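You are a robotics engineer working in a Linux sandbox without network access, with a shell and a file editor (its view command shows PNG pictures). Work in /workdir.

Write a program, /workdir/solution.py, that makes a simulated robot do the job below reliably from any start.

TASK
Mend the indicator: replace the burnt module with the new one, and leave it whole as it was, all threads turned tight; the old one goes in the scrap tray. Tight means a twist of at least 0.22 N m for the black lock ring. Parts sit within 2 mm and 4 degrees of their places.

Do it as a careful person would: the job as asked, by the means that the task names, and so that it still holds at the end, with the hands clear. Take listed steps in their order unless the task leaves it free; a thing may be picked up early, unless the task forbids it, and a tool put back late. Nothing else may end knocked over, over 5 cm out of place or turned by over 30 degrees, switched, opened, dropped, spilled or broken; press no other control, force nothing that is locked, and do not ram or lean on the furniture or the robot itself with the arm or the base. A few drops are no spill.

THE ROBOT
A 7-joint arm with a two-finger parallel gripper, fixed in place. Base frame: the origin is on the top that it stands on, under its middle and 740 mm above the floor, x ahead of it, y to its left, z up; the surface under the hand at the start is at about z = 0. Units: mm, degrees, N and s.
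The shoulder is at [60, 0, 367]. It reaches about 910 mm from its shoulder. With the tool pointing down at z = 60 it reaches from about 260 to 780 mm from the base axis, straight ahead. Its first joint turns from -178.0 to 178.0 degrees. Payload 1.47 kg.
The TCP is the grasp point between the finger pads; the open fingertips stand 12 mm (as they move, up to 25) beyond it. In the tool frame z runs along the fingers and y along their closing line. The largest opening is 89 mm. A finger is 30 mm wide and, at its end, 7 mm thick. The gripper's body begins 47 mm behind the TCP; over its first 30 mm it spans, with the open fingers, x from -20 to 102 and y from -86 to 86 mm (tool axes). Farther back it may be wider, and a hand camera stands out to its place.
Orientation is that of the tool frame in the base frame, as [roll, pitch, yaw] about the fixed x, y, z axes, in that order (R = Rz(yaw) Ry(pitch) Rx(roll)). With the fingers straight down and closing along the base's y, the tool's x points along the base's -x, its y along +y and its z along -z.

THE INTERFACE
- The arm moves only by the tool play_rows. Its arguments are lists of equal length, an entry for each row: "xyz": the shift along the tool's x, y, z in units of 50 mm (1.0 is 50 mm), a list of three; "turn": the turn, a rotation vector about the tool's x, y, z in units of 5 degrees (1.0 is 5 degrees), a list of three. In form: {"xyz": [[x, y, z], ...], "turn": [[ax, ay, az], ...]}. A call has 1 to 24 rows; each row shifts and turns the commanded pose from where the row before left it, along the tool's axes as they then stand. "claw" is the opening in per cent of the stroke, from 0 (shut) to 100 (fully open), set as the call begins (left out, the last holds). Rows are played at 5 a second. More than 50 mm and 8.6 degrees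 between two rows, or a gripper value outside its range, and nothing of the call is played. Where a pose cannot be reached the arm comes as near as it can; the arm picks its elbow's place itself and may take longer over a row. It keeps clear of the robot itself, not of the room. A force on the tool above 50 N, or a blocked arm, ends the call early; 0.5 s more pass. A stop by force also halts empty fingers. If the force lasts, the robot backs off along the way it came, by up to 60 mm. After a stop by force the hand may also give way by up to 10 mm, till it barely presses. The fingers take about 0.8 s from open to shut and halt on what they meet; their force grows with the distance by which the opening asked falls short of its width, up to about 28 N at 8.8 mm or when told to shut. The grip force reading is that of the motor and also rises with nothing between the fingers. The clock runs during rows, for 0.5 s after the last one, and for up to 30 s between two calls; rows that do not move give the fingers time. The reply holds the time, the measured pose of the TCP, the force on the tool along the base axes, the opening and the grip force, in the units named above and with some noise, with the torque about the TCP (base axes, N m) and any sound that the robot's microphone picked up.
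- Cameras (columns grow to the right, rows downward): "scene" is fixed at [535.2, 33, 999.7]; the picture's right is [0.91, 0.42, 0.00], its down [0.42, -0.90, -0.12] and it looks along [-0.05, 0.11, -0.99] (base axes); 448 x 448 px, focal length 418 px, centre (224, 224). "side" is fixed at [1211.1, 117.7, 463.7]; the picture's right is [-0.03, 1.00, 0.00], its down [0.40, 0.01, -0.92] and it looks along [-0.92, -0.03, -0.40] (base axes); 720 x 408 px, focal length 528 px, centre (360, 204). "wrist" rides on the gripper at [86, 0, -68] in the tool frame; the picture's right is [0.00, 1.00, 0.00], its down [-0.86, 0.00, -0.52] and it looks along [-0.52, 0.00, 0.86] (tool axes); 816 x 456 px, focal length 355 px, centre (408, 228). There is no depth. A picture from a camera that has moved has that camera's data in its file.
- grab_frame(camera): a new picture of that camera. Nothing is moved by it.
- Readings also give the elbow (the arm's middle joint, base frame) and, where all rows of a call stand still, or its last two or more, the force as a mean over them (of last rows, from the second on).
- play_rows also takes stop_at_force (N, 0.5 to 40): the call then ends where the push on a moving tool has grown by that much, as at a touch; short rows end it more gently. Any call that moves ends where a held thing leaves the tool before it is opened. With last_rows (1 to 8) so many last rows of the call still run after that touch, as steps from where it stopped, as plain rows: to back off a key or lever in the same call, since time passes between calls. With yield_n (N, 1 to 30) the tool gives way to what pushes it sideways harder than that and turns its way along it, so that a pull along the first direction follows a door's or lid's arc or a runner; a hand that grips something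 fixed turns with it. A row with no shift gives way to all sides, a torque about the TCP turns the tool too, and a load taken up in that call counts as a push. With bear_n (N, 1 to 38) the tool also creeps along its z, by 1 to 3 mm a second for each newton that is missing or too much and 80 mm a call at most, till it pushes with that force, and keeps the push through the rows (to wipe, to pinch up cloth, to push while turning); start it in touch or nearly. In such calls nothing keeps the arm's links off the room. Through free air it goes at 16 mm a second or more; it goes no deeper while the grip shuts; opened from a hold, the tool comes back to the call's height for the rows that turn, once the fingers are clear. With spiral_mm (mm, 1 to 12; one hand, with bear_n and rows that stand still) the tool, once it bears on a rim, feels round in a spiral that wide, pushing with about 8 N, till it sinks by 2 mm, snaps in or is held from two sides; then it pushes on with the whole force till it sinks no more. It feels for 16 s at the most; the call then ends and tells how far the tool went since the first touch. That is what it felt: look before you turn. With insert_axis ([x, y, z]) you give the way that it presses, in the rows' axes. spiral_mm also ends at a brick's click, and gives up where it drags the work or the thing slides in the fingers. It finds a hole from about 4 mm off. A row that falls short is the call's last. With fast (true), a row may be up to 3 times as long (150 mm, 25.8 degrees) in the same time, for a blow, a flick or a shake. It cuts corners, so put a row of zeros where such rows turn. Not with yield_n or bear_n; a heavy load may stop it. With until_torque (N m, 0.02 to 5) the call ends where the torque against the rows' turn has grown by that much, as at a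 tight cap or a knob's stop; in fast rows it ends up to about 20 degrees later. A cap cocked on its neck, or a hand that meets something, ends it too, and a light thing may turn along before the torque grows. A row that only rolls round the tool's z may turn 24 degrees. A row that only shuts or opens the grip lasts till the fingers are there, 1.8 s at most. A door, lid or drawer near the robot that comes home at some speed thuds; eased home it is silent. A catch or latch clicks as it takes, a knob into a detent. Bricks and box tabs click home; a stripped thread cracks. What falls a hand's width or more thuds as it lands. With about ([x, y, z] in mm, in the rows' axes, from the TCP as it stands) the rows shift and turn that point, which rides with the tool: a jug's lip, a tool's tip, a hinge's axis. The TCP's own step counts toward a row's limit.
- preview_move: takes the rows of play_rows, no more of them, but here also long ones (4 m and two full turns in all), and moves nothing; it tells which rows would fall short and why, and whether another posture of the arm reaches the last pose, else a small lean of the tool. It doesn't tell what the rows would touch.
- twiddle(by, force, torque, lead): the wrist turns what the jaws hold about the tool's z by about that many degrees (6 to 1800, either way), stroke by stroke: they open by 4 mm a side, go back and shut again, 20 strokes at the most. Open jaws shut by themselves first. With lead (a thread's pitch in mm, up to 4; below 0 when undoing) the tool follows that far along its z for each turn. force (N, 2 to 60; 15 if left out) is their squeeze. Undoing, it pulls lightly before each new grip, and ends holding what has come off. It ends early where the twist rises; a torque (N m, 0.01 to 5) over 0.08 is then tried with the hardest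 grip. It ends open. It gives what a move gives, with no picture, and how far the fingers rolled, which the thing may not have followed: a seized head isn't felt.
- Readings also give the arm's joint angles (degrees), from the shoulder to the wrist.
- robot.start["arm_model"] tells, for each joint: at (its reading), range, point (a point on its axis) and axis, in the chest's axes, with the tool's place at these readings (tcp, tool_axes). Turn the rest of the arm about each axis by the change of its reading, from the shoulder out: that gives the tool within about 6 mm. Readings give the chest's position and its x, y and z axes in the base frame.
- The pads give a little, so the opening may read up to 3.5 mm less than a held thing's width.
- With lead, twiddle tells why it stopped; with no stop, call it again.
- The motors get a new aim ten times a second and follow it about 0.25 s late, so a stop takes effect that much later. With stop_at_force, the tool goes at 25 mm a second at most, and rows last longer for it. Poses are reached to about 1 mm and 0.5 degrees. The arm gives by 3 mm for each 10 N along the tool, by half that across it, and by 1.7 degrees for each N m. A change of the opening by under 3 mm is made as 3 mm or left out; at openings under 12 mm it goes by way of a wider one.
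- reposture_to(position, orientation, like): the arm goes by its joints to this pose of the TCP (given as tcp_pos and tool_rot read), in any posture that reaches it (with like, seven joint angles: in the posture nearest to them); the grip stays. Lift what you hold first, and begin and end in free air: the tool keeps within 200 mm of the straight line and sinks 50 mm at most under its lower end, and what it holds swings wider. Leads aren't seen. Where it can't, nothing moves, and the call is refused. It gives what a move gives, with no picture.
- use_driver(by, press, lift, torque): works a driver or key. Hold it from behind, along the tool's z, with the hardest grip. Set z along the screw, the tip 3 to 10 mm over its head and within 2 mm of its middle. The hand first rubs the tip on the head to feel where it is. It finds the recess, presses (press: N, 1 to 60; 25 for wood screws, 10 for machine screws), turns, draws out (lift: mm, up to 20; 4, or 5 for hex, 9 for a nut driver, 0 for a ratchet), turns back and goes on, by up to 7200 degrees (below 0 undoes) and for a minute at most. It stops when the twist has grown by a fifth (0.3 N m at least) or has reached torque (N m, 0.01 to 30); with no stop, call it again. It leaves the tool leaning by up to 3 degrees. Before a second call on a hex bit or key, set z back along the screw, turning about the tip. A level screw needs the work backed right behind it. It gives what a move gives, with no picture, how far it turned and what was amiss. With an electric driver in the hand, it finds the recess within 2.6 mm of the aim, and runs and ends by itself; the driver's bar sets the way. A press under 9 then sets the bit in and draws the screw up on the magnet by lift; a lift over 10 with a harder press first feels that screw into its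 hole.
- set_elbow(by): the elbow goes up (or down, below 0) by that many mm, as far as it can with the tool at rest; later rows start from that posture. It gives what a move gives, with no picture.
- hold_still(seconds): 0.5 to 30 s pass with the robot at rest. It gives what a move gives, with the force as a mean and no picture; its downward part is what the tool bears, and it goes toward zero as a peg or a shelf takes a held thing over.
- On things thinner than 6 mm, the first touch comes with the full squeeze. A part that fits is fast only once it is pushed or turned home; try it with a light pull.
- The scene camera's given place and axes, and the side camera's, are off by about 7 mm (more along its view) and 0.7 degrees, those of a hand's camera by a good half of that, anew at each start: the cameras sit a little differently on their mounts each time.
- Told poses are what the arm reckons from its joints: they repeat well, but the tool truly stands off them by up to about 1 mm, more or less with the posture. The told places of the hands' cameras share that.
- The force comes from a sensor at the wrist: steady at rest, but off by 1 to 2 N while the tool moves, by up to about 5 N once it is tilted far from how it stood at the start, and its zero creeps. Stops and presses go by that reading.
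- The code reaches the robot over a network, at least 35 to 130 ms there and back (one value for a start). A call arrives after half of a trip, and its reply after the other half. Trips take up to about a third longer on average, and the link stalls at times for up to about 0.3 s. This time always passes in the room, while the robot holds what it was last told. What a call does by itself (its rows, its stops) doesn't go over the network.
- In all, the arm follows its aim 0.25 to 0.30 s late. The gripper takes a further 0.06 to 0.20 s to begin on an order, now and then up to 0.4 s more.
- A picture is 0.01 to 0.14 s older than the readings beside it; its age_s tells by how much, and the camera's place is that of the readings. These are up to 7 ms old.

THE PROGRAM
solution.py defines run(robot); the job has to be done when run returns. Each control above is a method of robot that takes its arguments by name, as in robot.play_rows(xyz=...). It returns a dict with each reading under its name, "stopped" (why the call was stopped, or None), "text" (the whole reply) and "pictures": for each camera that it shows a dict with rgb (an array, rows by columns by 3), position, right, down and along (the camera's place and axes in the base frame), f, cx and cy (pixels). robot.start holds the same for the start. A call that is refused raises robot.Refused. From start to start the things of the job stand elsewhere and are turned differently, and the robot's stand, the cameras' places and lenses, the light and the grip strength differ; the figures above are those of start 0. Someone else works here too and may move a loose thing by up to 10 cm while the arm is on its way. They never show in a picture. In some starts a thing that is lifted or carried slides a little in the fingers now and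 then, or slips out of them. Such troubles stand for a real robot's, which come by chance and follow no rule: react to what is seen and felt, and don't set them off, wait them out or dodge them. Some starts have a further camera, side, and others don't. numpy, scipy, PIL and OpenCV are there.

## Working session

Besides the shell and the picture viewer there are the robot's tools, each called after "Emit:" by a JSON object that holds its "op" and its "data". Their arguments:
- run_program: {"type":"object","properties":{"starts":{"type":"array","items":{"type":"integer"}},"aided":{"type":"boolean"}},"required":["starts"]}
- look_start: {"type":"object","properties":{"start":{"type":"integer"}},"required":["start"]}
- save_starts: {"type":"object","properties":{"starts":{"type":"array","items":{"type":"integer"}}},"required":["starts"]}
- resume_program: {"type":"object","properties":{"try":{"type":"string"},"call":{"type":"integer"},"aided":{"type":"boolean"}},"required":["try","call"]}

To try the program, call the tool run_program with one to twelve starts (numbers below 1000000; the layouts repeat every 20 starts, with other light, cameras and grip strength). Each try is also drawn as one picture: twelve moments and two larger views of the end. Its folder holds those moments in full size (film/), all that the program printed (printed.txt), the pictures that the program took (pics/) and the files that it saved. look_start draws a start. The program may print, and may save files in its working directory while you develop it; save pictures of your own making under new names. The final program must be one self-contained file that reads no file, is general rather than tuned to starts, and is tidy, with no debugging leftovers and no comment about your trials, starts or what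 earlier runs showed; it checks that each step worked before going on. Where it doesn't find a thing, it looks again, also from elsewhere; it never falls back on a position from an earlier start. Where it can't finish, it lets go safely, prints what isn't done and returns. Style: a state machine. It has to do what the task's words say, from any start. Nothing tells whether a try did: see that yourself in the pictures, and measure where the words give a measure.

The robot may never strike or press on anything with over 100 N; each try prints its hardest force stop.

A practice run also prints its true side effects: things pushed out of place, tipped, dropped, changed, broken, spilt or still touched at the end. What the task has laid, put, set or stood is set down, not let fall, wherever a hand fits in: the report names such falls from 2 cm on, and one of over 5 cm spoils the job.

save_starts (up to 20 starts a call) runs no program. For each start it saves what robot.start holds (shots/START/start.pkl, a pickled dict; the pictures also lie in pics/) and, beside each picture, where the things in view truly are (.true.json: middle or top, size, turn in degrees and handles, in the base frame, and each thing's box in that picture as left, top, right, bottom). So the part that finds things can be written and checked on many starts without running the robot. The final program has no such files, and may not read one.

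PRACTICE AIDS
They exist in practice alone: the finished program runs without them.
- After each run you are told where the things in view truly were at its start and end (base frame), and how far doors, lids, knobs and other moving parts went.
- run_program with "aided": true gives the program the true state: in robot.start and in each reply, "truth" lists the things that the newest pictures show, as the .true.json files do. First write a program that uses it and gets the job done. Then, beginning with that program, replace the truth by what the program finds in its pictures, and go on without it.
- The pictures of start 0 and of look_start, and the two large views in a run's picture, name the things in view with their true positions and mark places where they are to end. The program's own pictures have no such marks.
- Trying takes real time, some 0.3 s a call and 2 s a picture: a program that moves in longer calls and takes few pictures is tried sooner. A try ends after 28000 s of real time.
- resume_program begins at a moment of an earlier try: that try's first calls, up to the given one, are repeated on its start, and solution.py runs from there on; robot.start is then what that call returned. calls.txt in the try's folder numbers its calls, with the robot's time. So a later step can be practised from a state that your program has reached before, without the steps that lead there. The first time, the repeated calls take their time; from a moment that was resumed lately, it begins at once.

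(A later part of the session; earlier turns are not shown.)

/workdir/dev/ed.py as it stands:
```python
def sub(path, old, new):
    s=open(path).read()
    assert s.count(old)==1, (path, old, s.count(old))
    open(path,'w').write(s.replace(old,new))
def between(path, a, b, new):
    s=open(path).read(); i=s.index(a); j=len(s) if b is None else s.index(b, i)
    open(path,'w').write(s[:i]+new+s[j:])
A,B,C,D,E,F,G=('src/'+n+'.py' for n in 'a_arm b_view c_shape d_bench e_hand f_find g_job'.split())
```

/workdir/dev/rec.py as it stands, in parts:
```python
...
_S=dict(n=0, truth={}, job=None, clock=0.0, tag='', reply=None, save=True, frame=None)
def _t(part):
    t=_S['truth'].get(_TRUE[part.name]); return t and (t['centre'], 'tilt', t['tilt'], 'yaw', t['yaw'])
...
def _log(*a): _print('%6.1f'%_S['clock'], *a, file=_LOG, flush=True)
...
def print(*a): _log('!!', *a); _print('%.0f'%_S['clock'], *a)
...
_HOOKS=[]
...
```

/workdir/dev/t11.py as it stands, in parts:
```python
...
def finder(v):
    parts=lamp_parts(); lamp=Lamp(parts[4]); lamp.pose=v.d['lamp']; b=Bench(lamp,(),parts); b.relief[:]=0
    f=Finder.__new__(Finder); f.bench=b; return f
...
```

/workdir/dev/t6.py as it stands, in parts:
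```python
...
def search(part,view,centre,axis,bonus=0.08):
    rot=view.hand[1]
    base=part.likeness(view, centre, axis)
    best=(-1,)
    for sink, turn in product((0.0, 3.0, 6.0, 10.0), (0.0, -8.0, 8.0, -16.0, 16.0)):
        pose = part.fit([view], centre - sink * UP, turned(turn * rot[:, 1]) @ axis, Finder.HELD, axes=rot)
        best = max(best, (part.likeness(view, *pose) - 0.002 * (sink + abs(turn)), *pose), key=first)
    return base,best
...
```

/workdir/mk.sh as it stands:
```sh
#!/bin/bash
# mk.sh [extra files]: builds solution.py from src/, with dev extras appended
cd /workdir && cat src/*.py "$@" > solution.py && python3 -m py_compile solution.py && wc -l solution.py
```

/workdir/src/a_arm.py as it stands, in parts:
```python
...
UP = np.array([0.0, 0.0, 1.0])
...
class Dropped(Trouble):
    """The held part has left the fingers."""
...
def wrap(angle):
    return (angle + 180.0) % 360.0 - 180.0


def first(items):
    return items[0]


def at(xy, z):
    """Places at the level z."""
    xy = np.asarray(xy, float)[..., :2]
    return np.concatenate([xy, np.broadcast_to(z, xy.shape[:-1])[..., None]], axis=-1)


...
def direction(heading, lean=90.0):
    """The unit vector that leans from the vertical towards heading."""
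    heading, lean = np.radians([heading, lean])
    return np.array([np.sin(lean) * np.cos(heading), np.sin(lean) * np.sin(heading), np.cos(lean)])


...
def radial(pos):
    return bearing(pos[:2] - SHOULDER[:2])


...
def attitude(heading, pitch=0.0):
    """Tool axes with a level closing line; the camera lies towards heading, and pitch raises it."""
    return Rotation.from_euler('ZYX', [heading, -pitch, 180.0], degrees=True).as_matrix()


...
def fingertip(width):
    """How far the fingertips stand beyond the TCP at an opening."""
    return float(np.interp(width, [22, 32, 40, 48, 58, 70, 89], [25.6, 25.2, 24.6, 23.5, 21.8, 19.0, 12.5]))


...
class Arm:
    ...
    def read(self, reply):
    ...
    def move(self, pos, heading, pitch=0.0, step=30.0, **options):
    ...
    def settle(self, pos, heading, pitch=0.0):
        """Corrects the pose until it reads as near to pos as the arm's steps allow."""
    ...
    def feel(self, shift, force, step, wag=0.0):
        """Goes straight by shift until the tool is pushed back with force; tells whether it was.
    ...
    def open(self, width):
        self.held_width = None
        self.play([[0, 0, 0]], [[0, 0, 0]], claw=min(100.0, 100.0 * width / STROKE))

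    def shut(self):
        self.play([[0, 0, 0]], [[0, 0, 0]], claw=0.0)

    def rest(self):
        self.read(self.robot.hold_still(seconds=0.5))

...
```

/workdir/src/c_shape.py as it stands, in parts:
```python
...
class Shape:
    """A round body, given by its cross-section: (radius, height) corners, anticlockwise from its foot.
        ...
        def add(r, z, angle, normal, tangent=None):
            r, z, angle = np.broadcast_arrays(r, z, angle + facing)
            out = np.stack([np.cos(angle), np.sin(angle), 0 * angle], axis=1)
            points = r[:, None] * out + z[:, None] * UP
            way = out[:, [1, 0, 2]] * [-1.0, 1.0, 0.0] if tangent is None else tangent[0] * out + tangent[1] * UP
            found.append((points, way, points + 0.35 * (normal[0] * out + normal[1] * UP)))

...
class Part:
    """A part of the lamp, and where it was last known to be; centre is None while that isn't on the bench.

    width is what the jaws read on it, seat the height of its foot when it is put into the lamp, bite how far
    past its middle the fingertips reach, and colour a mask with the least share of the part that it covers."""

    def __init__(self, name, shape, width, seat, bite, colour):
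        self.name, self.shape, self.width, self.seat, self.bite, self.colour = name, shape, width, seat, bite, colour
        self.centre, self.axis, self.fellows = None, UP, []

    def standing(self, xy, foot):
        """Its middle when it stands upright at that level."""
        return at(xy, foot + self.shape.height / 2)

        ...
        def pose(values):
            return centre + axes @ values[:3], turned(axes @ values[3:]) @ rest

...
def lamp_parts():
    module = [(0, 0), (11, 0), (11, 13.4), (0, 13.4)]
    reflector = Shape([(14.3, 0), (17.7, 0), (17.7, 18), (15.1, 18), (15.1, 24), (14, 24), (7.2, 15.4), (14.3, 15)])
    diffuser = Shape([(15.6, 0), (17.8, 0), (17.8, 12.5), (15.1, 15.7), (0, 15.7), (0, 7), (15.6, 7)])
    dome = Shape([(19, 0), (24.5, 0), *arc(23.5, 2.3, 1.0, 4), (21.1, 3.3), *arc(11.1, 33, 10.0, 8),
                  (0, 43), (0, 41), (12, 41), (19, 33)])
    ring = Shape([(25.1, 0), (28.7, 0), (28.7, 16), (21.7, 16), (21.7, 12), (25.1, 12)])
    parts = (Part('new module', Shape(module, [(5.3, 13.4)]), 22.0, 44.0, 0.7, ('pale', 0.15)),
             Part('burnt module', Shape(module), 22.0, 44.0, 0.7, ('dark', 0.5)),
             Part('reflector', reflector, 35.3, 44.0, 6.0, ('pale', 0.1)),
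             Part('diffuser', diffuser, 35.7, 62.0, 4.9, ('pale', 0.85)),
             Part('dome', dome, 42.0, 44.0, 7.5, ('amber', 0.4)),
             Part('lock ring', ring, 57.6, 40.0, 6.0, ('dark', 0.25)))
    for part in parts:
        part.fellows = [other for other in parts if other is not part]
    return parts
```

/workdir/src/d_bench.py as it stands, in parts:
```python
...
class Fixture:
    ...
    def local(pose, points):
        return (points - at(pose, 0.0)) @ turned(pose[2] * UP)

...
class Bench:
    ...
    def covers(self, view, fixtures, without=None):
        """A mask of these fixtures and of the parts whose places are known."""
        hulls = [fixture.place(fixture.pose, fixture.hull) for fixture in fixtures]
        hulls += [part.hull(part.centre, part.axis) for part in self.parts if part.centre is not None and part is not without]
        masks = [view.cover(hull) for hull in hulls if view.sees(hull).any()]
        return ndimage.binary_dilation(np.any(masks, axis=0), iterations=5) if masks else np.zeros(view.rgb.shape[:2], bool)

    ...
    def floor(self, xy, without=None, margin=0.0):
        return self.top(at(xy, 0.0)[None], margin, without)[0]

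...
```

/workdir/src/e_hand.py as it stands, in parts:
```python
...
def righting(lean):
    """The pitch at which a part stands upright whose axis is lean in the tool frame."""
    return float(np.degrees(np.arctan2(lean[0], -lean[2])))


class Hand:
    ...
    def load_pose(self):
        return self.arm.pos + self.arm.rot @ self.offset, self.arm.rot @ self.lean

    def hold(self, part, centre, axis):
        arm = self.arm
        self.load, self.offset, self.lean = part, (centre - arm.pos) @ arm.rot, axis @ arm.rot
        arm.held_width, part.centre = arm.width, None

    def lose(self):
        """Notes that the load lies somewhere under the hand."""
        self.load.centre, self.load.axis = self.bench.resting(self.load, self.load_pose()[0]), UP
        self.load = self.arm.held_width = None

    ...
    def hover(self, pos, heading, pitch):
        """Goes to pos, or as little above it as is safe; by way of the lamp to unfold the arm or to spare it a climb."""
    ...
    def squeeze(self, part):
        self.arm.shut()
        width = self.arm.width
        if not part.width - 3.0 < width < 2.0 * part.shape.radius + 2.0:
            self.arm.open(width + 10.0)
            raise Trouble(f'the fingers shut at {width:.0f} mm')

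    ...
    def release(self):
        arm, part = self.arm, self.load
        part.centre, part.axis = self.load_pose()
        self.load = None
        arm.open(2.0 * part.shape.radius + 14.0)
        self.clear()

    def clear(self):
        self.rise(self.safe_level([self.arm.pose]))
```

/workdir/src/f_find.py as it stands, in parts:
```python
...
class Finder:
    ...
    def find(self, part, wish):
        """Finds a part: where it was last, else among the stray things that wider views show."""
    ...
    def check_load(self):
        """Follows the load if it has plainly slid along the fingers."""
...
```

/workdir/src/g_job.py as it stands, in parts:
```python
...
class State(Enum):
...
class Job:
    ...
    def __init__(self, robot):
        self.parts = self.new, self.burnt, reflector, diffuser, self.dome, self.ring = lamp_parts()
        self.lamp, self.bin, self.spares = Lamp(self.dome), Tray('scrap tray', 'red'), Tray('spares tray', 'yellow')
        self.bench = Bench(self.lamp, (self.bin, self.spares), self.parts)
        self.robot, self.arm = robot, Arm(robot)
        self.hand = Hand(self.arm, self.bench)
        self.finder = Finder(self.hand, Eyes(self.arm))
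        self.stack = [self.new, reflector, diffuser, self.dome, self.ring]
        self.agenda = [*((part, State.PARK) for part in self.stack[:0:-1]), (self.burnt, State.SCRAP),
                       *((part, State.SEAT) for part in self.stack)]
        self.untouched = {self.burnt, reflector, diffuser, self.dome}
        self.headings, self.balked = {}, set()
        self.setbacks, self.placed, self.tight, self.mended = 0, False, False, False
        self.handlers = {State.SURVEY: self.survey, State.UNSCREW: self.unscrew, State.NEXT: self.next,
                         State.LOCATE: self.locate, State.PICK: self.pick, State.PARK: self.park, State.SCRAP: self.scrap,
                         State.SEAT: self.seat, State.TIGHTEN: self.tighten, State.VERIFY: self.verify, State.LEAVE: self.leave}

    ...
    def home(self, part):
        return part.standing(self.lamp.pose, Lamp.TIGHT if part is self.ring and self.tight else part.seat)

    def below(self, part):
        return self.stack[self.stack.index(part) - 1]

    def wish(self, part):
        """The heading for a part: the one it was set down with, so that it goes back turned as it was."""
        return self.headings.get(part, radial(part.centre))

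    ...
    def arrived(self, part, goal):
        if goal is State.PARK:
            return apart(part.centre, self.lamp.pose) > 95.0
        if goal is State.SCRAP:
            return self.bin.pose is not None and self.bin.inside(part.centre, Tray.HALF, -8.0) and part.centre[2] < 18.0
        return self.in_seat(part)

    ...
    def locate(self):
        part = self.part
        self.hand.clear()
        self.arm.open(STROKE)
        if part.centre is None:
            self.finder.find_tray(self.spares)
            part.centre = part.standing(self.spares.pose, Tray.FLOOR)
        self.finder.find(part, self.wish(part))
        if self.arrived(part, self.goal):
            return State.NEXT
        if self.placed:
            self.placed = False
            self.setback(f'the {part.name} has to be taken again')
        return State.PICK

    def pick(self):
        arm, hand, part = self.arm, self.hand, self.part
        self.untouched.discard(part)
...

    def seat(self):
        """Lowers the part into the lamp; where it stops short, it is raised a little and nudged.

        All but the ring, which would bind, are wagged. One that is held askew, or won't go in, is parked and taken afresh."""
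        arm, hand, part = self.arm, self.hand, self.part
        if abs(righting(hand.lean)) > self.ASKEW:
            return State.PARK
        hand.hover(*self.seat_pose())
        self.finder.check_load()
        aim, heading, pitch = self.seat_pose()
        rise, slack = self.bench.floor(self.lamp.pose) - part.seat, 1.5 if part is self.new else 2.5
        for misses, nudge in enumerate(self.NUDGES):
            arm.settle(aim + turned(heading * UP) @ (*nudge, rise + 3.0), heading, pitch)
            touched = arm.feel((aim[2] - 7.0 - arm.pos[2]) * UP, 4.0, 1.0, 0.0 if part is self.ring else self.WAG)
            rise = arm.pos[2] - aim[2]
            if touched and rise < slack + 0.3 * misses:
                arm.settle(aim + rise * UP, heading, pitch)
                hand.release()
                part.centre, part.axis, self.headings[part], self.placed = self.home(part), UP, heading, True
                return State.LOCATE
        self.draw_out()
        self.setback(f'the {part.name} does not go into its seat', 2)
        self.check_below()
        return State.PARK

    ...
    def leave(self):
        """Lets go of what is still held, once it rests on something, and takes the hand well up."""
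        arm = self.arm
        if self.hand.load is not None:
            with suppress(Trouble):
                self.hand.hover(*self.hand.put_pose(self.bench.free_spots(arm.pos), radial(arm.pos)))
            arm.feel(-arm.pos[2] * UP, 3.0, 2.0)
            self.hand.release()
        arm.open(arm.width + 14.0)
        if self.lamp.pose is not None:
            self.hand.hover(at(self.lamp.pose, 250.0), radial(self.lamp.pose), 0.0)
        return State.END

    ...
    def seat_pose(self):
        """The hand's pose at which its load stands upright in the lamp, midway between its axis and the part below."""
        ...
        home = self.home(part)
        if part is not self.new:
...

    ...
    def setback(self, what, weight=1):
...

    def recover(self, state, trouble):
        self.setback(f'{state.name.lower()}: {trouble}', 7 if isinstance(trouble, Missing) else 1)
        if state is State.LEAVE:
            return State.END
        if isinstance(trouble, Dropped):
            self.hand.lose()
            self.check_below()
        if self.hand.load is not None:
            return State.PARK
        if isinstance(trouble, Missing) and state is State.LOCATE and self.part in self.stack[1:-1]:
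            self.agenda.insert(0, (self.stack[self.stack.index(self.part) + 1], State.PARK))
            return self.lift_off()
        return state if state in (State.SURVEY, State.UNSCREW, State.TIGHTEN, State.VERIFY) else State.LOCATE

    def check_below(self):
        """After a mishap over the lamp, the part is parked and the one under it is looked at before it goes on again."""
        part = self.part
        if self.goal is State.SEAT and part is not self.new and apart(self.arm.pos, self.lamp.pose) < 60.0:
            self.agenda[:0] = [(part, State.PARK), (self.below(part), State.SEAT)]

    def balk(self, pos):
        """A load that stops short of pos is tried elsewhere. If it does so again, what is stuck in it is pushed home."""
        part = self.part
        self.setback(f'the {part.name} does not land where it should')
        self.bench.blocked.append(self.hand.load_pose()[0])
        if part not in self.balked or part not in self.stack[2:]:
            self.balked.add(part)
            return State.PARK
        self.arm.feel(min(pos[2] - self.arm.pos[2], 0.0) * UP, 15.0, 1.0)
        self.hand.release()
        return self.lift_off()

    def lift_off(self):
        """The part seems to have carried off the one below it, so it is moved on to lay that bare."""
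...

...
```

```bash
cd /workdir && cat dev/x_fit.py; python3 - <<'EOF'
import glob,re,collections
# how ring seatings went in whole runs
for d in sorted(glob.glob('runs/0[23][0-9]_*')):
    if d[5:8] not in ('025','029','030','032'): continue
    L=open(d+'/log.txt').read().split('\n'); out=[]; on=False
    for l in L:
        if 'SEAT lockring' in l: on=True; out.append('|')
        elif re.search(r'^\s*[\d.]+ [A-Z]{4,}',l): on=False
        elif on and 'feel -' in l: out.append(re.search(r'foot ([\d.]+)',l).group(1))
    print(d[5:],' '.join(out))
EOF
```

```text
def _tz(name):
    t=_S['truth'].get(name); return t and (t['centre'], t['tilt'])
def _step(arm, shift, still=3):
    arm.play([(arm.rot.T@shift/50).tolist()]+[[0,0,0]]*still, [[0,0,0]]*(still+1))
def _hook(j):
    park=j.handlers[State.PARK]; done=set()
    def exp():
        arm, hand, part=j.arm, j.hand, j.part
        if part is j.stack[1]:
            j.agenda=[]; return State.END
        if part in done: return park()
        done.add(part); _S['save']=False
        below=j.below(part); rng=np.random.default_rng(int(abs(j.lamp.pose[0]*1000))+len(done))
        top=j.bench.floor(j.lamp.pose)+3.0-part.seat
        for trial in range(12):
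            heading=radial(j.lamp.pose); home=j.home(part)
            a=rng.uniform(0,360); r=[1.2,1.6,2.0][trial%3]*(0.7 if part is j.diffuser else 1)
            aim=home-attitude(heading)@hand.offset
            if abs(wrap(arm.heading-heading))>10: arm.move(aim+(top+3)*UP, heading)
            arm.settle(aim+r*direction(a)+top*UP, heading)
            arm.rest(); zero=arm.force
            hist=[]
            for k in range(6):
                arm.feel((aim[2]-7-arm.pos[2])*UP, 4.0, 1.0)
                h=arm.pos[2]-aim[2]; off=(arm.pos-aim)[:2]
                if h<2.5: break
                _step(arm, -1.5*UP); f=arm.force-zero
                lat=np.hypot(*f[:2])
                hist.append('h%.1f off%.1f f%.1f/%.1f ang%d'%(h, np.hypot(*off), lat, f[2], wrap(bearing(f)-bearing(-off))))
                _step(arm, 2.5*UP+(at(f,0)/lat*1.0 if lat>0.5 else 0), 1)
            _log('TRIAL', part.name, 'r %.1f'%r, 'ok' if h<2.5 else 'JAM', len(hist), 'end off %.1f'%np.hypot(*off), hist)
            if h<2.5:
                arm.open(2*part.shape.radius+14)
                pos=home+(fingertip(part.width)-part.bite)*UP
                arm.move(pos+2*UP, heading); arm.settle(pos, heading); arm.rest(); zero=arm.force
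                hand.squeeze(part); hand.hold(part, home-((home-arm.pos)@arm.rot[:,1])*arm.rot[:,1], UP)
                arm.rest(); f=arm.force-zero
            mode=7.5*(trial%2) if part is not j.ring else 0.0
            arm.feel((aim[2]+top-arm.pos[2])*UP, 15.0, 1.0, mode)
            arm.move(at(arm.pos, aim[2]+top+14), heading, step=15.0)
            j.finder.check_load()
            t=_tz(_TRUE[below.name]); ok=t is not None and abs(t[0][2]-j.home(below)[2])<2
            _log('LIFT', part.name, 'wag' if mode else 'plain', 'stays' if ok else 'DRAG', 'grip force', f, t)
            if not ok:
                j.agenda=[]; return State.END
        return park()
    j.handlers[State.PARK]=exp
_HOOKS.append(_hook)
025_start100 | 40.4
025_start102 | 67.8 67.4 | 65.0 65.1 | 40.0
025_start103 | 39.0
025_start106 | 42.2
025_start107 | 40.2
025_start108 | 40.0
025_start109 | 40.3
025_start110 | 41.2
025_start117 | 40.3
025_start32 
025_start41 | 40.2
025_start59 | 40.4
029_start102 | 40.2
029_start106 | 40.2
029_start20 | 40.5
029_start27 | 39.9
029_start29 
029_start31 | 40.0
029_start32 | 40.2
029_start33 | 37.6
029_start36 | 67.5 40.1
029_start43 | 66.9 40.2
029_start45 
029_start59 | 40.6
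030_start106 | 40.4
030_start20 | 40.1
030_start27 | 40.1
030_start32 | 40.3
030_start33 
030_start45 | 39.6
030_start61 | 67.9 67.8 40.5
030_start62 | | 41.3
030_start64 | 39.9
030_start68 | 40.3
030_start75 | 67.4 67.7 39.7
030_start78 | 39.9
032_start221 | 40.1
032_start222 | 40.5
032_start224 | 41.4
032_start226 | 68.2 40.4
032_start228 | 47.8 47.7 47.7 47.7 47.9 47.7 47.5 47.7 | 58.6 58.8 58.5 58.5 58.7 58.6 58.4 58.5 | 67.6 67.8 67.5 42.0
032_start230 | 40.2
032_start232 | 40.0
032_start235 | 40.3
032_start238 | 41.3
032_start239 | 39.7
032_start252 | 67.8 41.4
032_start255 | 40.0
```

```bash
cd /workdir && cat > dev/x_wedge.py <<'EOF'

def _tz(name):
    t=_S['truth'].get(name); return t and (t['centre'][2], t['tilt'])
def _hook(j):
    def exp():
        arm, hand, part=j.arm, j.hand, j.ring
        _S['save']=False
        rng=np.random.default_rng(int(abs(j.lamp.pose[0]*1000)))
        top=j.bench.floor(j.lamp.pose)+3.0-part.seat; heading=radial(j.lamp.pose); home=j.home(part)
        pos=home+(fingertip(part.width)-part.bite)*UP; opening=2*part.shape.radius+14
        def peek():
            j.robot.grab_frame(camera='wrist'); return _tz('black lock ring'), _tz('amber dome')
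        for trial in range(22):
            aim=home-attitude(heading)@hand.offset
            if abs(wrap(arm.heading-heading))>10: arm.move(aim+(top+3)*UP, heading)
            r=rng.uniform(0.8,1.7); a=heading+rng.choice([0,180])+rng.uniform(-50,50)
            arm.settle(aim+r*direction(a)+(33 if trial else top)*UP, heading)
            arm.feel((aim[2]-7-arm.pos[2])*UP, 4.0, 1.0); h=h0=arm.pos[2]-aim[2]
            if h>26:
                arm.feel((aim[2]-7-arm.pos[2])*UP, 8.0, 1.0); h=arm.pos[2]-aim[2]
            before=peek()
            if h>26 and trial%2:
                _log('TRIAL ledge r %.1f h %.1f %.1f'%(r,h0,h), before); arm.move(at(arm.pos, aim[2]+33), heading); continue
            arm.open(opening); hand.load=None; arm.rest(); after=peek()
            _log('TRIAL', 'seat' if h<2.5 else 'LEDGE' if h>26 else 'WEDGE', 'r %.1f h %.1f %.1f'%(r,h0,h), before, '->', after)
            z=after[0][0]
            if z>50:
                arm.settle(at(pos, pos[2]+z-48), heading); arm.shut(); hand.hold(part, at(home,z), UP); b=peek()
                arm.feel((pos[2]-7-arm.pos[2])*UP, 4.0, 1.0, 7.5*(trial//2%2)); h=arm.pos[2]-pos[2]
                arm.open(opening); hand.load=None; arm.rest(); after=peek()
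                _log('   AGAIN wag', trial//2%2, b, 'h %.1f'%h, '->', after)
                if after[0][0]>50: break
            arm.move(pos+2*UP, heading); arm.settle(pos, heading)
            hand.squeeze(part); hand.hold(part, home-((home-arm.pos)@arm.rot[:,1])*arm.rot[:,1], UP)
            if arm.feel((pos[2]+36-arm.pos[2])*UP, 15.0, 1.0): _log('STICKS'); break
            t=peek()
            if t[1][0]>67:
                _log('DRAG', t); break
        j.agenda=[]; return State.END
    j.handlers[State.PARK]=exp
_HOOKS.append(_hook)
EOF
./mk.sh dev/rec.py dev/x_wedge.py
```

```text
1613 solution.py
```

Emit:
{"op": "run_program", "data": {"starts": [228,208,102,201,203,212], "aided": true}}

```text
start 228: the program ran to its end; ended at 249 s after 149 calls; force stops 0; side effects: rw ring is still touched; picture: runs/033_start228/film.png
truly, at the start (base frame, mm): new module middle [594.0, 9.0, 11.0], turned 150.0 degrees; amber dome middle [450.0, 70.0, 65.0], turned 180.0 degrees; black lock ring middle [450.0, 70.0, 43.0], turned 180.0 degrees; scrap top [230.0, -20.0, 4.0], turned 180.0 degrees; leaflet middle [475.0, -248.0, 133.0], turned -172.0 degrees
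truly, at the end (base frame, mm): new module middle [594.0, 9.0, 11.0], turned 150.0 degrees; reflector cup middle [449.0, 69.0, 56.0], turned -179.0 degrees; amber dome middle [450.0, 69.0, 99.0], turned 179.0 degrees; black lock ring middle [450.0, 70.0, 85.0], turned -23.0 degrees; scrap top [230.0, -20.0, 4.0], turned 180.0 degrees; spares tray middle [594.0, 9.0, 10.0], turned 150.0 degrees; scrap tray middle [230.0, -20.0, 10.0], turned 180.0 degrees; leaflet middle [475.0, -248.0, 133.0], turned -172.0 degrees
249 not done: the lock ring is not seen to be home and tight

start 208: the program ran to its end; ended at 278 s after 167 calls; force stops 0; side effects: rw ring is still touched; picture: runs/033_start208/film.png
truly, at the start (base frame, mm): new module middle [594.0, 9.0, 11.0], turned 150.0 degrees; amber dome middle [450.0, 70.0, 65.0], turned 180.0 degrees; black lock ring middle [450.0, 70.0, 43.0], turned 180.0 degrees; scrap top [230.0, -20.0, 4.0], turned 180.0 degrees; spares tray middle [594.0, 9.0, 10.0], turned 150.0 degrees; leaflet middle [475.0, -248.0, 133.0], turned -172.0 degrees; scrap tray middle [230.0, -20.0, 10.0], turned 180.0 degrees
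truly, at the end (base frame, mm): new module middle [594.0, 9.0, 11.0], turned 150.0 degrees; reflector cup middle [451.0, 70.0, 56.0], turned -179.0 degrees; amber dome middle [451.0, 70.0, 99.0], turned -173.0 degrees; black lock ring middle [450.0, 70.0, 84.0], turned -16.0 degrees; scrap top [230.0, -20.0, 4.0], turned 180.0 degrees; spares tray middle [594.0, 9.0, 10.0], turned 150.0 degrees; scrap tray middle [230.0, -20.0, 10.0], turned 180.0 degrees; leaflet middle [475.0, -248.0, 133.0], turned -172.0 degrees
278 not done: the lock ring is not seen to be home and tight

start 102: the program ran to its end; ended at 155 s after 87 calls; force stops 0; side effects: none; picture: runs/033_start102/film.png
truly, at the start (base frame, mm): new module middle [678.0, -21.0, 11.0], turned -158.0 degrees; amber dome middle [450.0, -30.0, 65.0], turned 180.0 degrees; black lock ring middle [450.0, -30.0, 43.0], turned 180.0 degrees; scrap top [230.0, -120.0, 4.0], turned 180.0 degrees
truly, at the end (base frame, mm): new module middle [678.0, -21.0, 11.0], turned -158.0 degrees; amber dome middle [451.0, -31.0, 65.0], turned -179.0 degrees; black lock ring middle [451.0, -30.0, 70.0], turned -17.0 degrees; scrap top [230.0, -120.0, 4.0], turned 180.0 degrees; spares tray middle [678.0, -21.0, 10.0], turned -158.0 degrees; scrap tray middle [230.0, -120.0, 10.0], turned 180.0 degrees; leaflet middle [327.0, -358.0, 133.0], turned -175.0 degrees
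155 not done: the lock ring is not seen to be home and tight

start 201: the program ran to its end; ended at 256 s after 159 calls; force stops 0; side effects: none; picture: runs/033_start201/film.png
truly, at the start (base frame, mm): new module middle [191.0, -401.0, 11.0], turned 5.0 degrees; amber dome middle [400.0, -370.0, 65.0], turned 0.0 degrees; black lock ring middle [400.0, -370.0, 43.0], turned 0.0 degrees; scrap top [620.0, -280.0, 4.0], turned 0.0 degrees; leaflet middle [402.0, -104.0, 133.0], turned 1.0 degrees
truly, at the end (base frame, mm): new module middle [191.0, -401.0, 11.0], turned 5.0 degrees; amber dome middle [401.0, -371.0, 65.0], turned 9.0 degrees; black lock ring middle [400.0, -371.0, 70.0], turned 168.0 degrees; scrap top [620.0, -280.0, 4.0], turned 0.0 degrees; spares tray middle [191.0, -401.0, 10.0], turned 5.0 degrees; scrap tray middle [620.0, -280.0, 10.0], turned 0.0 degrees; leaflet middle [402.0, -104.0, 133.0], turned 1.0 degrees
255 not done: the lock ring is not seen to be home and tight

start 203: the program ran to its end; ended at 186 s after 113 calls; force stops 0; side effects: none; picture: runs/033_start203/film.png
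truly, at the start (base frame, mm): new module middle [732.0, 13.0, 11.0], turned -179.0 degrees; amber dome middle [550.0, 70.0, 65.0], turned 180.0 degrees; black lock ring middle [550.0, 70.0, 43.0], turned 180.0 degrees; scrap top [330.0, -20.0, 4.0], turned 180.0 degrees; leaflet middle [441.0, -255.0, 133.0], turned -175.0 degrees; scrap tray middle [330.0, -20.0, 10.0], turned 180.0 degrees; spares tray middle [732.0, 13.0, 10.0], turned -179.0 degrees
truly, at the end (base frame, mm): new module middle [732.0, 13.0, 11.0], turned -179.0 degrees; amber dome middle [548.0, 69.0, 65.0], turned -143.0 degrees; black lock ring middle [550.0, 69.0, 70.0], turned -27.0 degrees; scrap top [330.0, -20.0, 4.0], turned 180.0 degrees; spares tray middle [732.0, 13.0, 10.0], turned -179.0 degrees; scrap tray middle [330.0, -20.0, 10.0], turned 180.0 degrees; leaflet middle [441.0, -255.0, 133.0], turned -175.0 degrees
186 not done: the lock ring is not seen to be home and tight

start 212: the program ran to its end; ended at 162 s after 85 calls; force stops 0; side effects: rw ring is still touched; picture: runs/033_start212/film.png
truly, at the start (base frame, mm): new module middle [471.0, 158.0, 11.0], turned -61.0 degrees; amber dome middle [516.0, -120.0, 65.0], turned -45.0 degrees; black lock ring middle [516.0, -120.0, 43.0], turned -45.0 degrees; scrap top [735.0, -212.0, 4.0], turned -45.0 degrees; spares tray middle [471.0, 158.0, 10.0], turned -61.0 degrees
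truly, at the end (base frame, mm): new module middle [471.0, 158.0, 11.0], turned -61.0 degrees; reflector cup middle [518.0, -118.0, 58.0], turned -45.0 degrees; amber dome middle [517.0, -119.0, 85.0], turned -45.0 degrees; black lock ring middle [516.0, -120.0, 85.0], turned 112.0 degrees; scrap top [735.0, -212.0, 4.0], turned -45.0 degrees; scrap tray middle [735.0, -212.0, 10.0], turned -45.0 degrees; leaflet middle [789.0, 1.0, 133.0], turned -37.0 degrees; spares tray middle [471.0, 158.0, 10.0], turned -61.0 degrees
162 not done: the lock ring is not seen to be home and tight
```

```bash
cd /workdir && ./mk.sh >/dev/null; for d in runs/033_*; do echo $d; grep -E "TRIAL (WEDGE|LEDGE)|AGAIN|DRAG|STICKS|!! [a-z]*:" $d/log.txt | cut -c8-150; echo "seat $(grep -c 'TRIAL seat' $d/log.txt) ledge $(grep -c 'TRIAL ledge' $d/log.txt)"; done
```

```text
runs/033_start102
TRIAL LEDGE r 1.6 h 28.2 27.5 ((76.0, 1), (65.0, 0)) -> ((71.0, 17), (65.0, 0))
   AGAIN wag 0 ((71.0, 16), (65.0, 0)) h 22.2 -> ((70.0, 16), (65.0, 0))
seat 0 ledge 0
runs/033_start201
TRIAL LEDGE r 1.6 h 27.8 27.8 ((76.0, 0), (65.0, 0)) -> ((48.0, 0), (65.0, 0))
TRIAL WEDGE r 1.4 h 28.1 22.1 ((71.0, 18), (65.0, 0)) -> ((48.0, 0), (65.0, 0))
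TRIAL WEDGE r 1.2 h 28.0 21.4 ((70.0, 18), (65.0, 0)) -> ((48.0, 0), (65.0, 0))
TRIAL LEDGE r 1.4 h 28.0 27.8 ((76.0, 1), (65.0, 0)) -> ((70.0, 18), (65.0, 0))
   AGAIN wag 1 ((70.0, 18), (65.0, 0)) h 22.1 -> ((70.0, 18), (65.0, 0))
seat 1 ledge 2
runs/033_start203
TRIAL LEDGE r 1.6 h 26.9 26.4 ((76.0, 1), (65.0, 0)) -> ((48.0, 0), (65.0, 0))
TRIAL WEDGE r 1.6 h 28.0 23.0 ((71.0, 16), (65.0, 0)) -> ((71.0, 17), (65.0, 0))
   AGAIN wag 0 ((70.0, 17), (65.0, 0)) h 22.4 -> ((70.0, 17), (65.0, 0))
seat 0 ledge 0
runs/033_start208
TRIAL LEDGE r 1.0 h 27.8 27.8 ((76.0, 0), (65.0, 0)) -> ((70.0, 17), (65.0, 0))
   AGAIN wag 0 ((69.0, 17), (65.0, 0)) h 21.6 -> ((48.0, 0), (65.0, 0))
TRIAL WEDGE r 0.9 h 27.7 24.1 ((73.0, 10), (65.0, 0)) -> ((48.0, 0), (65.0, 0))
TRIAL LEDGE r 0.9 h 28.2 28.1 ((76.0, 1), (65.0, 0)) -> ((70.0, 18), (65.0, 0))
   AGAIN wag 1 ((71.0, 19), (65.0, 0)) h 21.6 -> ((48.0, 0), (65.0, 0))
DRAG ((84.0, 1), (99.0, 1))
seat 1 ledge 0
runs/033_start212
DRAG ((85.0, 0), (85.0, 9))
seat 1 ledge 0
runs/033_start228
TRIAL LEDGE r 1.3 h 27.4 27.4 ((75.0, 1), (65.0, 0)) -> ((48.0, 0), (65.0, 0))
TRIAL WEDGE r 1.4 h 27.9 25.7 ((74.0, 1), (66.0, 3)) -> ((48.0, 0), (65.0, 0))
DRAG ((84.0, 0), (99.0, 1))
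seat 2 ledge 2
```

```bash
cd /workdir && python3 - <<'EOF'
exec(open('dev/ed.py').read())
sub(G, "        self.headings, self.balked = {}, set()\n", "        self.headings, self.offered, self.balked = {}, set(), set()\n")
sub(G, '''        self.finder.find(part, self.wish(part))
        if self.arrived(part, self.goal):
            return State.NEXT
        if self.placed:
            self.placed = False
            self.setback(f'the {part.name} has to be taken again')
        return State.PICK
''', '''        self.finder.find(part, self.wish(part))
        if self.arrived(part, self.goal):
            return State.NEXT
        if self.placed:
            self.placed = False
            self.setback(f'the {part.name} has to be taken again')
        if part in self.offered:
            self.check_below()
        return State.NEXT if self.arrived(part, self.goal) else State.PICK
''')
between(G, "    def seat(self):", "        for misses, nudge", '''    def seat(self):
        """Lowers the part into the lamp; where it stops short, it is raised a little and nudged.

        All but the ring, which would bind, are wagged. One that is held askew, or won't go in, is parked and taken afresh."""
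        arm, hand, part = self.arm, self.hand, self.part
        if abs(righting(hand.lean)) > self.ASKEW:
            return State.PARK
        self.offered.add(part)
        hand.hover(*self.seat_pose())
        self.finder.check_load()
        aim, heading, pitch = self.seat_pose()
        rise = self.bench.floor(self.lamp.pose) - part.seat
''')
sub(G, "if touched and rise < slack + 0.3 * misses:", "if touched and rise < part.slack + 0.3 * misses:")
sub(G, '''            self.hand.lose()
            self.check_below()
        if self.hand.load is not None:
            return State.PARK
''', '''            self.hand.lose()
        if self.hand.load is not None:
            self.check_below()
            return State.PARK
''')
between(G, "    def check_below(self):", "    def balk(", '''    def check_below(self):
        """A part that has failed to go in may have upset the one under it; so it is parked, and that one is looked at first."""
        part = self.part
        self.offered.discard(part)
        if self.goal is State.SEAT and part is not self.new:
            self.agenda[:0] = [(part, State.PARK), (self.below(part), State.SEAT)]

''')
sub(G, '''        self.hand.release()
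        return self.lift_off()
''', '''        self.hand.release()
        part.centre = part.standing(part.centre, max(0.0, part.seat - self.below(part).seat))
        self.check_below()
        return self.lift_off()
''')
between(C, "    width is what the jaws", "        self.centre, self.axis, self.fellows", '''    width is what the jaws read on it, and bite how far past its middle the fingertips reach. seat is the height of
    its foot when it is put into the lamp, and slack how far above that it is guided well enough to be let go.
    colour is a mask with the least share of the part that it covers."""

    def __init__(self, name, shape, width, bite, seat, slack, colour):
        self.name, self.shape, self.colour = name, shape, colour
        self.width, self.bite, self.seat, self.slack = width, bite, seat, slack
''')
between(C, "    parts = (Part('new module'", "    for part in parts:", '''    parts = (Part('new module', Shape(module, [(5.3, 13.4)]), 22.0, 0.7, 44.0, 1.5, ('pale', 0.15)),
             Part('burnt module', Shape(module), 22.0, 0.7, 44.0, 1.5, ('dark', 0.5)),
             Part('reflector', reflector, 35.3, 6.0, 44.0, 2.5, ('pale', 0.1)),
             Part('diffuser', diffuser, 35.7, 4.9, 62.0, 2.5, ('pale', 0.85)),
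             Part('dome', dome, 42.0, 7.5, 44.0, 2.5, ('amber', 0.4)),
             Part('lock ring', ring, 57.6, 6.0, 40.0, 24.0, ('dark', 0.25)))
''')
EOF
cat > dev/x_hung.py <<'EOF'

def _tz(name):
    t=_S['truth'].get(name); return t and (t['centre'][2], t['tilt'])
def _hook(j):
    park, tighten = j.handlers[State.PARK], j.handlers[State.TIGHTEN]; n=[0]
    rng=np.random.default_rng(int(abs(j.arm.pos[0]*1000)))
    def peek():
        j.robot.grab_frame(camera='wrist'); return _tz('black lock ring'), _tz('amber dome'), _tz('white diffuser')
    def provoke():
        arm, hand, part=j.arm, j.hand, j.ring
        n[0]+=1; j.setbacks=0; j.untouched.clear(); j.agenda=[(part, State.SEAT)]
        hand.hover(*j.seat_pose()); aim, heading, pitch=j.seat_pose()
        r=rng.uniform(1.0,1.7); a=heading+rng.choice([0,180])+rng.uniform(-50,50)
        arm.settle(aim+r*direction(a)+33*UP, heading, pitch)
        arm.feel((aim[2]-7-arm.pos[2])*UP, 4.0, 1.0); h=arm.pos[2]-aim[2]
        b=peek(); j.offered.add(part); hand.release(); part.centre, part.axis, j.placed=j.home(part), UP, True
        _log('PROVOKED h %.1f'%h, b, '->', peek())
        return State.LOCATE
    def exp():
        return provoke() if n[0]==0 or j.again else park()
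    def again():
        _log('RESULT', peek(), 'setbacks', j.setbacks)
        if n[0]>=5: j.agenda=[]; return State.END
        j.agenda=[(j.ring, State.PARK)]; j.again=True
        return State.PICK
    def exp2():
        if n[0]==0 or j.again:
            j.again=False; return provoke()
        return park()
    j.again=False
    j.handlers[State.PARK]=exp2; j.handlers[State.TIGHTEN]=again
_HOOKS.append(_hook)
EOF
./mk.sh dev/rec.py dev/x_hung.py
```

```text
1612 solution.py
```

Emit:
{"op": "run_program", "data": {"starts": [228,208,102,201,203,212], "aided": true}}

```text
start 228: the program ran to its end; ended at 799 s after 475 calls; force stops 0; side effects: none; picture: runs/034_start228/film.png
truly, at the start (base frame, mm): new module middle [594.0, 9.0, 11.0], turned 150.0 degrees; amber dome middle [450.0, 70.0, 65.0], turned 180.0 degrees; black lock ring middle [450.0, 70.0, 43.0], turned 180.0 degrees; scrap top [230.0, -20.0, 4.0], turned 180.0 degrees; leaflet middle [475.0, -248.0, 133.0], turned -172.0 degrees
truly, at the end (base frame, mm): new module middle [594.0, 9.0, 11.0], turned 150.0 degrees; amber dome middle [450.0, 70.0, 65.0], turned -177.0 degrees; black lock ring middle [450.0, 70.0, 48.0], turned -152.0 degrees; scrap top [230.0, -20.0, 4.0], turned 180.0 degrees; spares tray middle [594.0, 9.0, 10.0], turned 150.0 degrees; scrap tray middle [230.0, -20.0, 10.0], turned 180.0 degrees; leaflet middle [475.0, -248.0, 133.0], turned -172.0 degrees
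146 the lock ring has to be taken again
317 the lock ring has to be taken again
481 the lock ring has to be taken again
648 the lock ring has to be taken again
798 not done: the lock ring is not seen to be home and tight

start 208: the program ran to its end; ended at 615 s after 349 calls; force stops 0; side effects: none; picture: runs/034_start208/film.png
truly, at the start (base frame, mm): new module middle [594.0, 9.0, 11.0], turned 150.0 degrees; amber dome middle [450.0, 70.0, 65.0], turned 180.0 degrees; black lock ring middle [450.0, 70.0, 43.0], turned 180.0 degrees; scrap top [230.0, -20.0, 4.0], turned 180.0 degrees; spares tray middle [594.0, 9.0, 10.0], turned 150.0 degrees; leaflet middle [475.0, -248.0, 133.0], turned -172.0 degrees; scrap tray middle [230.0, -20.0, 10.0], turned 180.0 degrees
truly, at the end (base frame, mm): new module middle [594.0, 9.0, 11.0], turned 150.0 degrees; amber dome middle [450.0, 70.0, 65.0], turned 180.0 degrees; black lock ring middle [450.0, 70.0, 48.0], turned -125.0 degrees; scrap top [230.0, -20.0, 4.0], turned 180.0 degrees; spares tray middle [594.0, 9.0, 10.0], turned 150.0 degrees; scrap tray middle [230.0, -20.0, 10.0], turned 180.0 degrees; leaflet middle [475.0, -248.0, 133.0], turned -172.0 degrees
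306 the lock ring has to be taken again
484 the lock ring has to be taken again
614 not done: the lock ring is not seen to be home and tight

start 102: the program ran to its end; ended at 694 s after 404 calls; force stops 0; side effects: none; picture: runs/034_start102/film.png
truly, at the start (base frame, mm): new module middle [678.0, -21.0, 11.0], turned -158.0 degrees; amber dome middle [450.0, -30.0, 65.0], turned 180.0 degrees; black lock ring middle [450.0, -30.0, 43.0], turned 180.0 degrees; scrap top [230.0, -120.0, 4.0], turned 180.0 degrees
truly, at the end (base frame, mm): new module middle [678.0, -21.0, 11.0], turned -158.0 degrees; amber dome middle [449.0, -30.0, 65.0], turned -176.0 degrees; black lock ring middle [450.0, -30.0, 48.0], turned -83.0 degrees; scrap top [230.0, -120.0, 4.0], turned 180.0 degrees; spares tray middle [678.0, -21.0, 10.0], turned -158.0 degrees; scrap tray middle [230.0, -120.0, 10.0], turned 180.0 degrees; leaflet middle [327.0, -358.0, 133.0], turned -175.0 degrees
249 the lock ring has to be taken again
414 the lock ring has to be taken again
573 the lock ring has to be taken again
693 not done: the lock ring is not seen to be home and tight

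start 201: the program ran to its end; ended at 439 s after 268 calls; force stops 0; side effects: none; picture: runs/034_start201/film.png
truly, at the start (base frame, mm): new module middle [191.0, -401.0, 11.0], turned 5.0 degrees; amber dome middle [400.0, -370.0, 65.0], turned 0.0 degrees; black lock ring middle [400.0, -370.0, 43.0], turned 0.0 degrees; scrap top [620.0, -280.0, 4.0], turned 0.0 degrees; leaflet middle [402.0, -104.0, 133.0], turned 1.0 degrees
truly, at the end (base frame, mm): new module middle [191.0, -401.0, 11.0], turned 5.0 degrees; amber dome middle [399.0, -370.0, 65.0], turned -1.0 degrees; black lock ring middle [400.0, -370.0, 48.0], turned 118.0 degrees; scrap top [620.0, -280.0, 4.0], turned 0.0 degrees; spares tray middle [191.0, -401.0, 10.0], turned 5.0 degrees; leaflet middle [402.0, -104.0, 133.0], turned 1.0 degrees; scrap tray middle [620.0, -280.0, 10.0], turned 0.0 degrees
322 the lock ring has to be taken again
439 not done: the lock ring is not seen to be home and tight

start 203: the program ran to its end; ended at 809 s after 480 calls; force stops 0; side effects: none; picture: runs/034_start203/film.png
truly, at the start (base frame, mm): new module middle [732.0, 13.0, 11.0], turned -179.0 degrees; amber dome middle [550.0, 70.0, 65.0], turned 180.0 degrees; black lock ring middle [550.0, 70.0, 43.0], turned 180.0 degrees; scrap top [330.0, -20.0, 4.0], turned 180.0 degrees; leaflet middle [441.0, -255.0, 133.0], turned -175.0 degrees; scrap tray middle [330.0, -20.0, 10.0], turned 180.0 degrees; spares tray middle [732.0, 13.0, 10.0], turned -179.0 degrees
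truly, at the end (base frame, mm): new module middle [732.0, 13.0, 11.0], turned -179.0 degrees; amber dome middle [550.0, 70.0, 65.0], turned 178.0 degrees; black lock ring middle [550.0, 70.0, 48.0], turned -81.0 degrees; scrap top [330.0, -20.0, 4.0], turned 180.0 degrees; spares tray middle [732.0, 13.0, 10.0], turned -179.0 degrees; scrap tray middle [330.0, -20.0, 10.0], turned 180.0 degrees; leaflet middle [441.0, -255.0, 133.0], turned -175.0 degrees
159 the lock ring has to be taken again
201 park: it slipped out of the fingers
317 the lock ring has to be taken again
482 the lock ring has to be taken again
637 the lock ring has to be taken again
808 not done: the lock ring is not seen to be home and tight

start 212: the program ran to its end; ended at 716 s after 436 calls; force stops 0; side effects: none; picture: runs/034_start212/film.png
truly, at the start (base frame, mm): new module middle [471.0, 158.0, 11.0], turned -61.0 degrees; amber dome middle [516.0, -120.0, 65.0], turned -45.0 degrees; black lock ring middle [516.0, -120.0, 43.0], turned -45.0 degrees; scrap top [735.0, -212.0, 4.0], turned -45.0 degrees; spares tray middle [471.0, 158.0, 10.0], turned -61.0 degrees
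truly, at the end (base frame, mm): new module middle [471.0, 158.0, 11.0], turned -61.0 degrees; amber dome middle [516.0, -120.0, 65.0], turned -47.0 degrees; black lock ring middle [516.0, -120.0, 48.0], turned -158.0 degrees; scrap top [735.0, -212.0, 4.0], turned -45.0 degrees; scrap tray middle [735.0, -212.0, 10.0], turned -45.0 degrees; leaflet middle [789.0, 1.0, 133.0], turned -37.0 degrees; spares tray middle [471.0, 158.0, 10.0], turned -61.0 degrees
159 the lock ring has to be taken again
334 the lock ring has to be taken again
543 the lock ring has to be taken again
716 not done: the lock ring is not seen to be home and tight
```

```bash
cd /workdir && ./mk.sh >/dev/null; for d in runs/034_*; do echo $d; grep -E "PROVOKED|RESULT|!! " $d/log.txt | cut -c1-150 | head -40; done
```

```text
runs/034_start102
 155.1 PROVOKED h 27.6 ((76.0, 1), (65.0, 0), None) -> ((48.0, 0), (65.0, 0), None)
 164.5 RESULT ((48.0, 0), (65.0, 0), None) setbacks 0
 199.5 PROVOKED h 0.3 ((48.0, 0), (65.0, 0), None) -> ((48.0, 0), (65.0, 0), None)
 208.8 RESULT ((48.0, 0), (65.0, 0), None) setbacks 0
 239.5 PROVOKED h 27.9 ((76.0, 2), (65.0, 0), None) -> ((71.0, 17), (65.0, 0), None)
 248.8 !! the lock ring has to be taken again
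 374.3 RESULT ((48.0, 0), (65.0, 0), None) setbacks 1
 404.4 PROVOKED h 27.8 ((76.0, 1), (65.0, 0), None) -> ((72.0, 22), (65.0, 0), None)
 413.8 !! the lock ring has to be taken again
 528.8 RESULT ((48.0, 0), (65.0, 0), None) setbacks 1
 563.2 PROVOKED h 27.6 ((75.0, 3), (65.0, 0), None) -> ((71.0, 18), (65.0, 0), None)
 572.7 !! the lock ring has to be taken again
 693.0 RESULT ((48.0, 0), (65.0, 0), None) setbacks 1
 693.0 !! not done: the lock ring is not seen to be home and tight
runs/034_start201
 138.3 PROVOKED h 27.8 ((76.0, 1), (65.0, 0), None) -> ((48.0, 0), (65.0, 0), None)
 147.4 RESULT ((48.0, 0), (65.0, 0), None) setbacks 0
 187.8 PROVOKED h 0.7 ((48.0, 0), (65.0, 0), None) -> ((48.0, 0), (65.0, 0), None)
 196.9 RESULT ((48.0, 0), (65.0, 0), None) setbacks 0
 231.6 PROVOKED h 27.4 ((75.0, 2), (65.0, 0), None) -> ((48.0, 0), (65.0, 0), None)
 241.7 RESULT ((48.0, 0), (65.0, 0), None) setbacks 0
 274.3 PROVOKED h 28.4 ((76.0, 1), (65.0, 0), None) -> ((48.0, 0), (65.0, 0), None)
 283.4 RESULT ((48.0, 0), (65.0, 0), None) setbacks 0
 313.4 PROVOKED h 27.8 ((76.0, 2), (65.0, 0), None) -> ((72.0, 22), (65.0, 0), None)
 322.3 !! the lock ring has to be taken again
 438.9 RESULT ((48.0, 0), (65.0, 0), None) setbacks 1
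 438.9 !! not done: the lock ring is not seen to be home and tight
runs/034_start203
 149.4 PROVOKED h 28.2 ((76.0, 0), (65.0, 0), None) -> ((70.0, 18), (65.0, 0), None)
 158.6 !! the lock ring has to be taken again
 201.2 !! park: it slipped out of the fingers
 279.4 RESULT ((48.0, 0), (65.0, 0), None) setbacks 2
 308.3 PROVOKED h 27.9 ((76.0, 2), (65.0, 0), None) -> ((71.0, 17), (65.0, 0), None)
 317.4 !! the lock ring has to be taken again
 439.0 RESULT ((48.0, 0), (65.0, 0), None) setbacks 1
 472.8 PROVOKED h 28.4 ((76.0, 1), (65.0, 0), None) -> ((72.0, 18), (65.0, 0), None)
 482.1 !! the lock ring has to be taken again
 597.3 RESULT ((48.0, 0), (65.0, 0), None) setbacks 1
 627.7 PROVOKED h 28.6 ((76.0, 1), (65.0, 0), None) -> ((71.0, 19), (65.0, 0), None)
 636.7 !! the lock ring has to be taken again
 762.3 RESULT ((48.0, 0), (65.0, 0), None) setbacks 1
 799.1 PROVOKED h 0.4 ((48.0, 0), (65.0, 0), None) -> ((48.0, 0), (65.0, 0), None)
 808.0 RESULT ((48.0, 0), (65.0, 0), None) setbacks 0
 808.0 !! not done: the lock ring is not seen to be home and tight
runs/034_start208
 162.2 PROVOKED h 0.2 ((48.0, 0), (65.0, 0), None) -> ((48.0, 0), (65.0, 0), None)
 172.0 RESULT ((48.0, 0), (65.0, 0), None) setbacks 0
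 208.6 PROVOKED h 27.2 ((76.0, 2), (65.0, 0), None) -> ((48.0, 0), (65.0, 0), None)
 218.5 RESULT ((48.0, 0), (65.0, 0), None) setbacks 0
 249.8 PROVOKED h 23.1 ((71.0, 2), (66.0, 1), None) -> ((48.0, 0), (65.0, 0), None)
 259.7 RESULT ((48.0, 0), (65.0, 0), None) setbacks 0
 296.1 PROVOKED h 27.8 ((76.0, 1), (65.0, 0), None) -> ((70.0, 18), (65.0, 0), None)
 306.0 !! the lock ring has to be taken again
 440.6 RESULT ((48.0, 0), (65.0, 0), None) setbacks 1
 473.6 PROVOKED h 27.5 ((76.0, 2), (65.0, 0), None) -> ((70.0, 17), (65.0, 0), None)
 483.5 !! the lock ring has to be taken again
 614.0 RESULT ((48.0, 0), (65.0, 0), None) setbacks 1
 614.0 !! not done: the lock ring is not seen to be home and tight
runs/034_start212
 149.6 PROVOKED h 27.3 ((76.0, 2), (65.0, 0), None) -> ((70.0, 17), (65.0, 0), None)
 158.9 !! the lock ring has to be taken again
 292.8 RESULT ((48.0, 0), (65.0, 0), None) setbacks 1
 324.2 PROVOKED h 28.4 ((76.0, 1), (65.0, 0), None) -> ((71.0, 16), (65.0, 0), None)
 333.6 !! the lock ring has to be taken again
 459.5 RESULT ((48.0, 0), (65.0, 0), None) setbacks 1
 491.6 PROVOKED h 28.4 ((76.0, 0), (65.0, 0), None) -> ((48.0, 0), (65.0, 0), None)
 500.9 RESULT ((48.0, 0), (65.0, 0), None) setbacks 0
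 534.1 PROVOKED h 28.5 ((76.0, 0), (65.0, 0), None) -> ((70.0, 19), (65.0, 0), None)
 543.4 !! the lock ring has to be taken again
 670.3 RESULT ((48.0, 0), (65.0, 0), None) setbacks 1
 706.2 PROVOKED h 2.4 ((50.0, 0), (65.0, 0), None) -> ((48.0, 0), (65.0, 0), None)
 715.7 RESULT ((48.0, 0), (65.0, 0), None) setbacks 0
 715.7 !! not done: the lock ring is not seen to be home and tight
runs/034_start228
 136.6 PROVOKED h 27.8 ((76.0, 1), (65.0, 0), None) -> ((70.0, 17), (65.0, 0), None)
 145.8 !! the lock ring has to be taken again
 269.1 RESULT ((48.0, 0), (65.0, 0), None) setbacks 1
 307.9 PROVOKED h 27.9 ((76.0, 2), (65.0, 0), None) -> ((70.0, 16), (65.0, 0), None)
 317.0 !! the lock ring has to be taken again
 442.6 RESULT ((48.0, 0), (65.0, 0), None) setbacks 1
 471.6 PROVOKED h 27.6 ((76.0, 1), (65.0, 0), None) -> ((71.0, 20), (65.0, 0), None)
 480.8 !! the lock ring has to be taken again
 606.3 RESULT ((48.0, 0), (65.0, 0), None) setbacks 1
 637.6 PROVOKED h 28.3 ((76.0, 1), (65.0, 0), None) -> ((71.0, 16), (65.0, 0), None)
 647.7 !! the lock ring has to be taken again
 760.3 RESULT ((48.0, 0), (65.0, 0), None) setbacks 1
 788.9 PROVOKED h 28.0 ((77.0, 2), (65.0, 0), None) -> ((48.0, 0), (65.0, 0), None)
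 798.0 RESULT ((48.0, 0), (65.0, 0), None) setbacks 0
 798.0 !! not done: the lock ring is not seen to be home and tight
```

```bash
cd /workdir && cat > dev/x_drop.py <<'EOF'

def _hook(j):
    rng=np.random.default_rng(int(abs(j.arm.pos[0]*1000+j.arm.pos[1]*77))); done=set()
    def wrap_state(state, chance):
        f=j.handlers[state]
        def g():
            arm, hand, part=j.arm, j.hand, j.part
            if (part,state) in done or j.goal is not state: return f()
            done.add((part,state))
            if rng.uniform()>chance: return f()
            j.setbacks=0
            if state is State.SEAT: j.offered.add(part)
            xy=at(j.lamp.pose,0)+rng.uniform(8,48)*direction(rng.uniform(0,360))
            heading=radial(xy); hand.hover(xy-at(attitude(heading)@hand.offset,0), heading, 0.0)
            arm.move(arm.pos+rng.uniform(0,8)*UP, heading)
            c=hand.load_pose()[0]; arm.open(2*part.shape.radius+14); arm.rest(); arm.rest()
            j.robot.grab_frame(camera='wrist')
            _log('DROP', part.name, state.name, 'from', c, 'local', j.lamp.local(j.lamp.pose,c), '->', _t(part))
            raise Dropped('provoked')
        j.handlers[state]=g
    wrap_state(State.SEAT, 0.7); wrap_state(State.PARK, 0.25); wrap_state(State.SCRAP, 0.5)
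_HOOKS.append(_hook)
EOF
./mk.sh dev/rec.py dev/x_drop.py
```

```text
1602 solution.py
```

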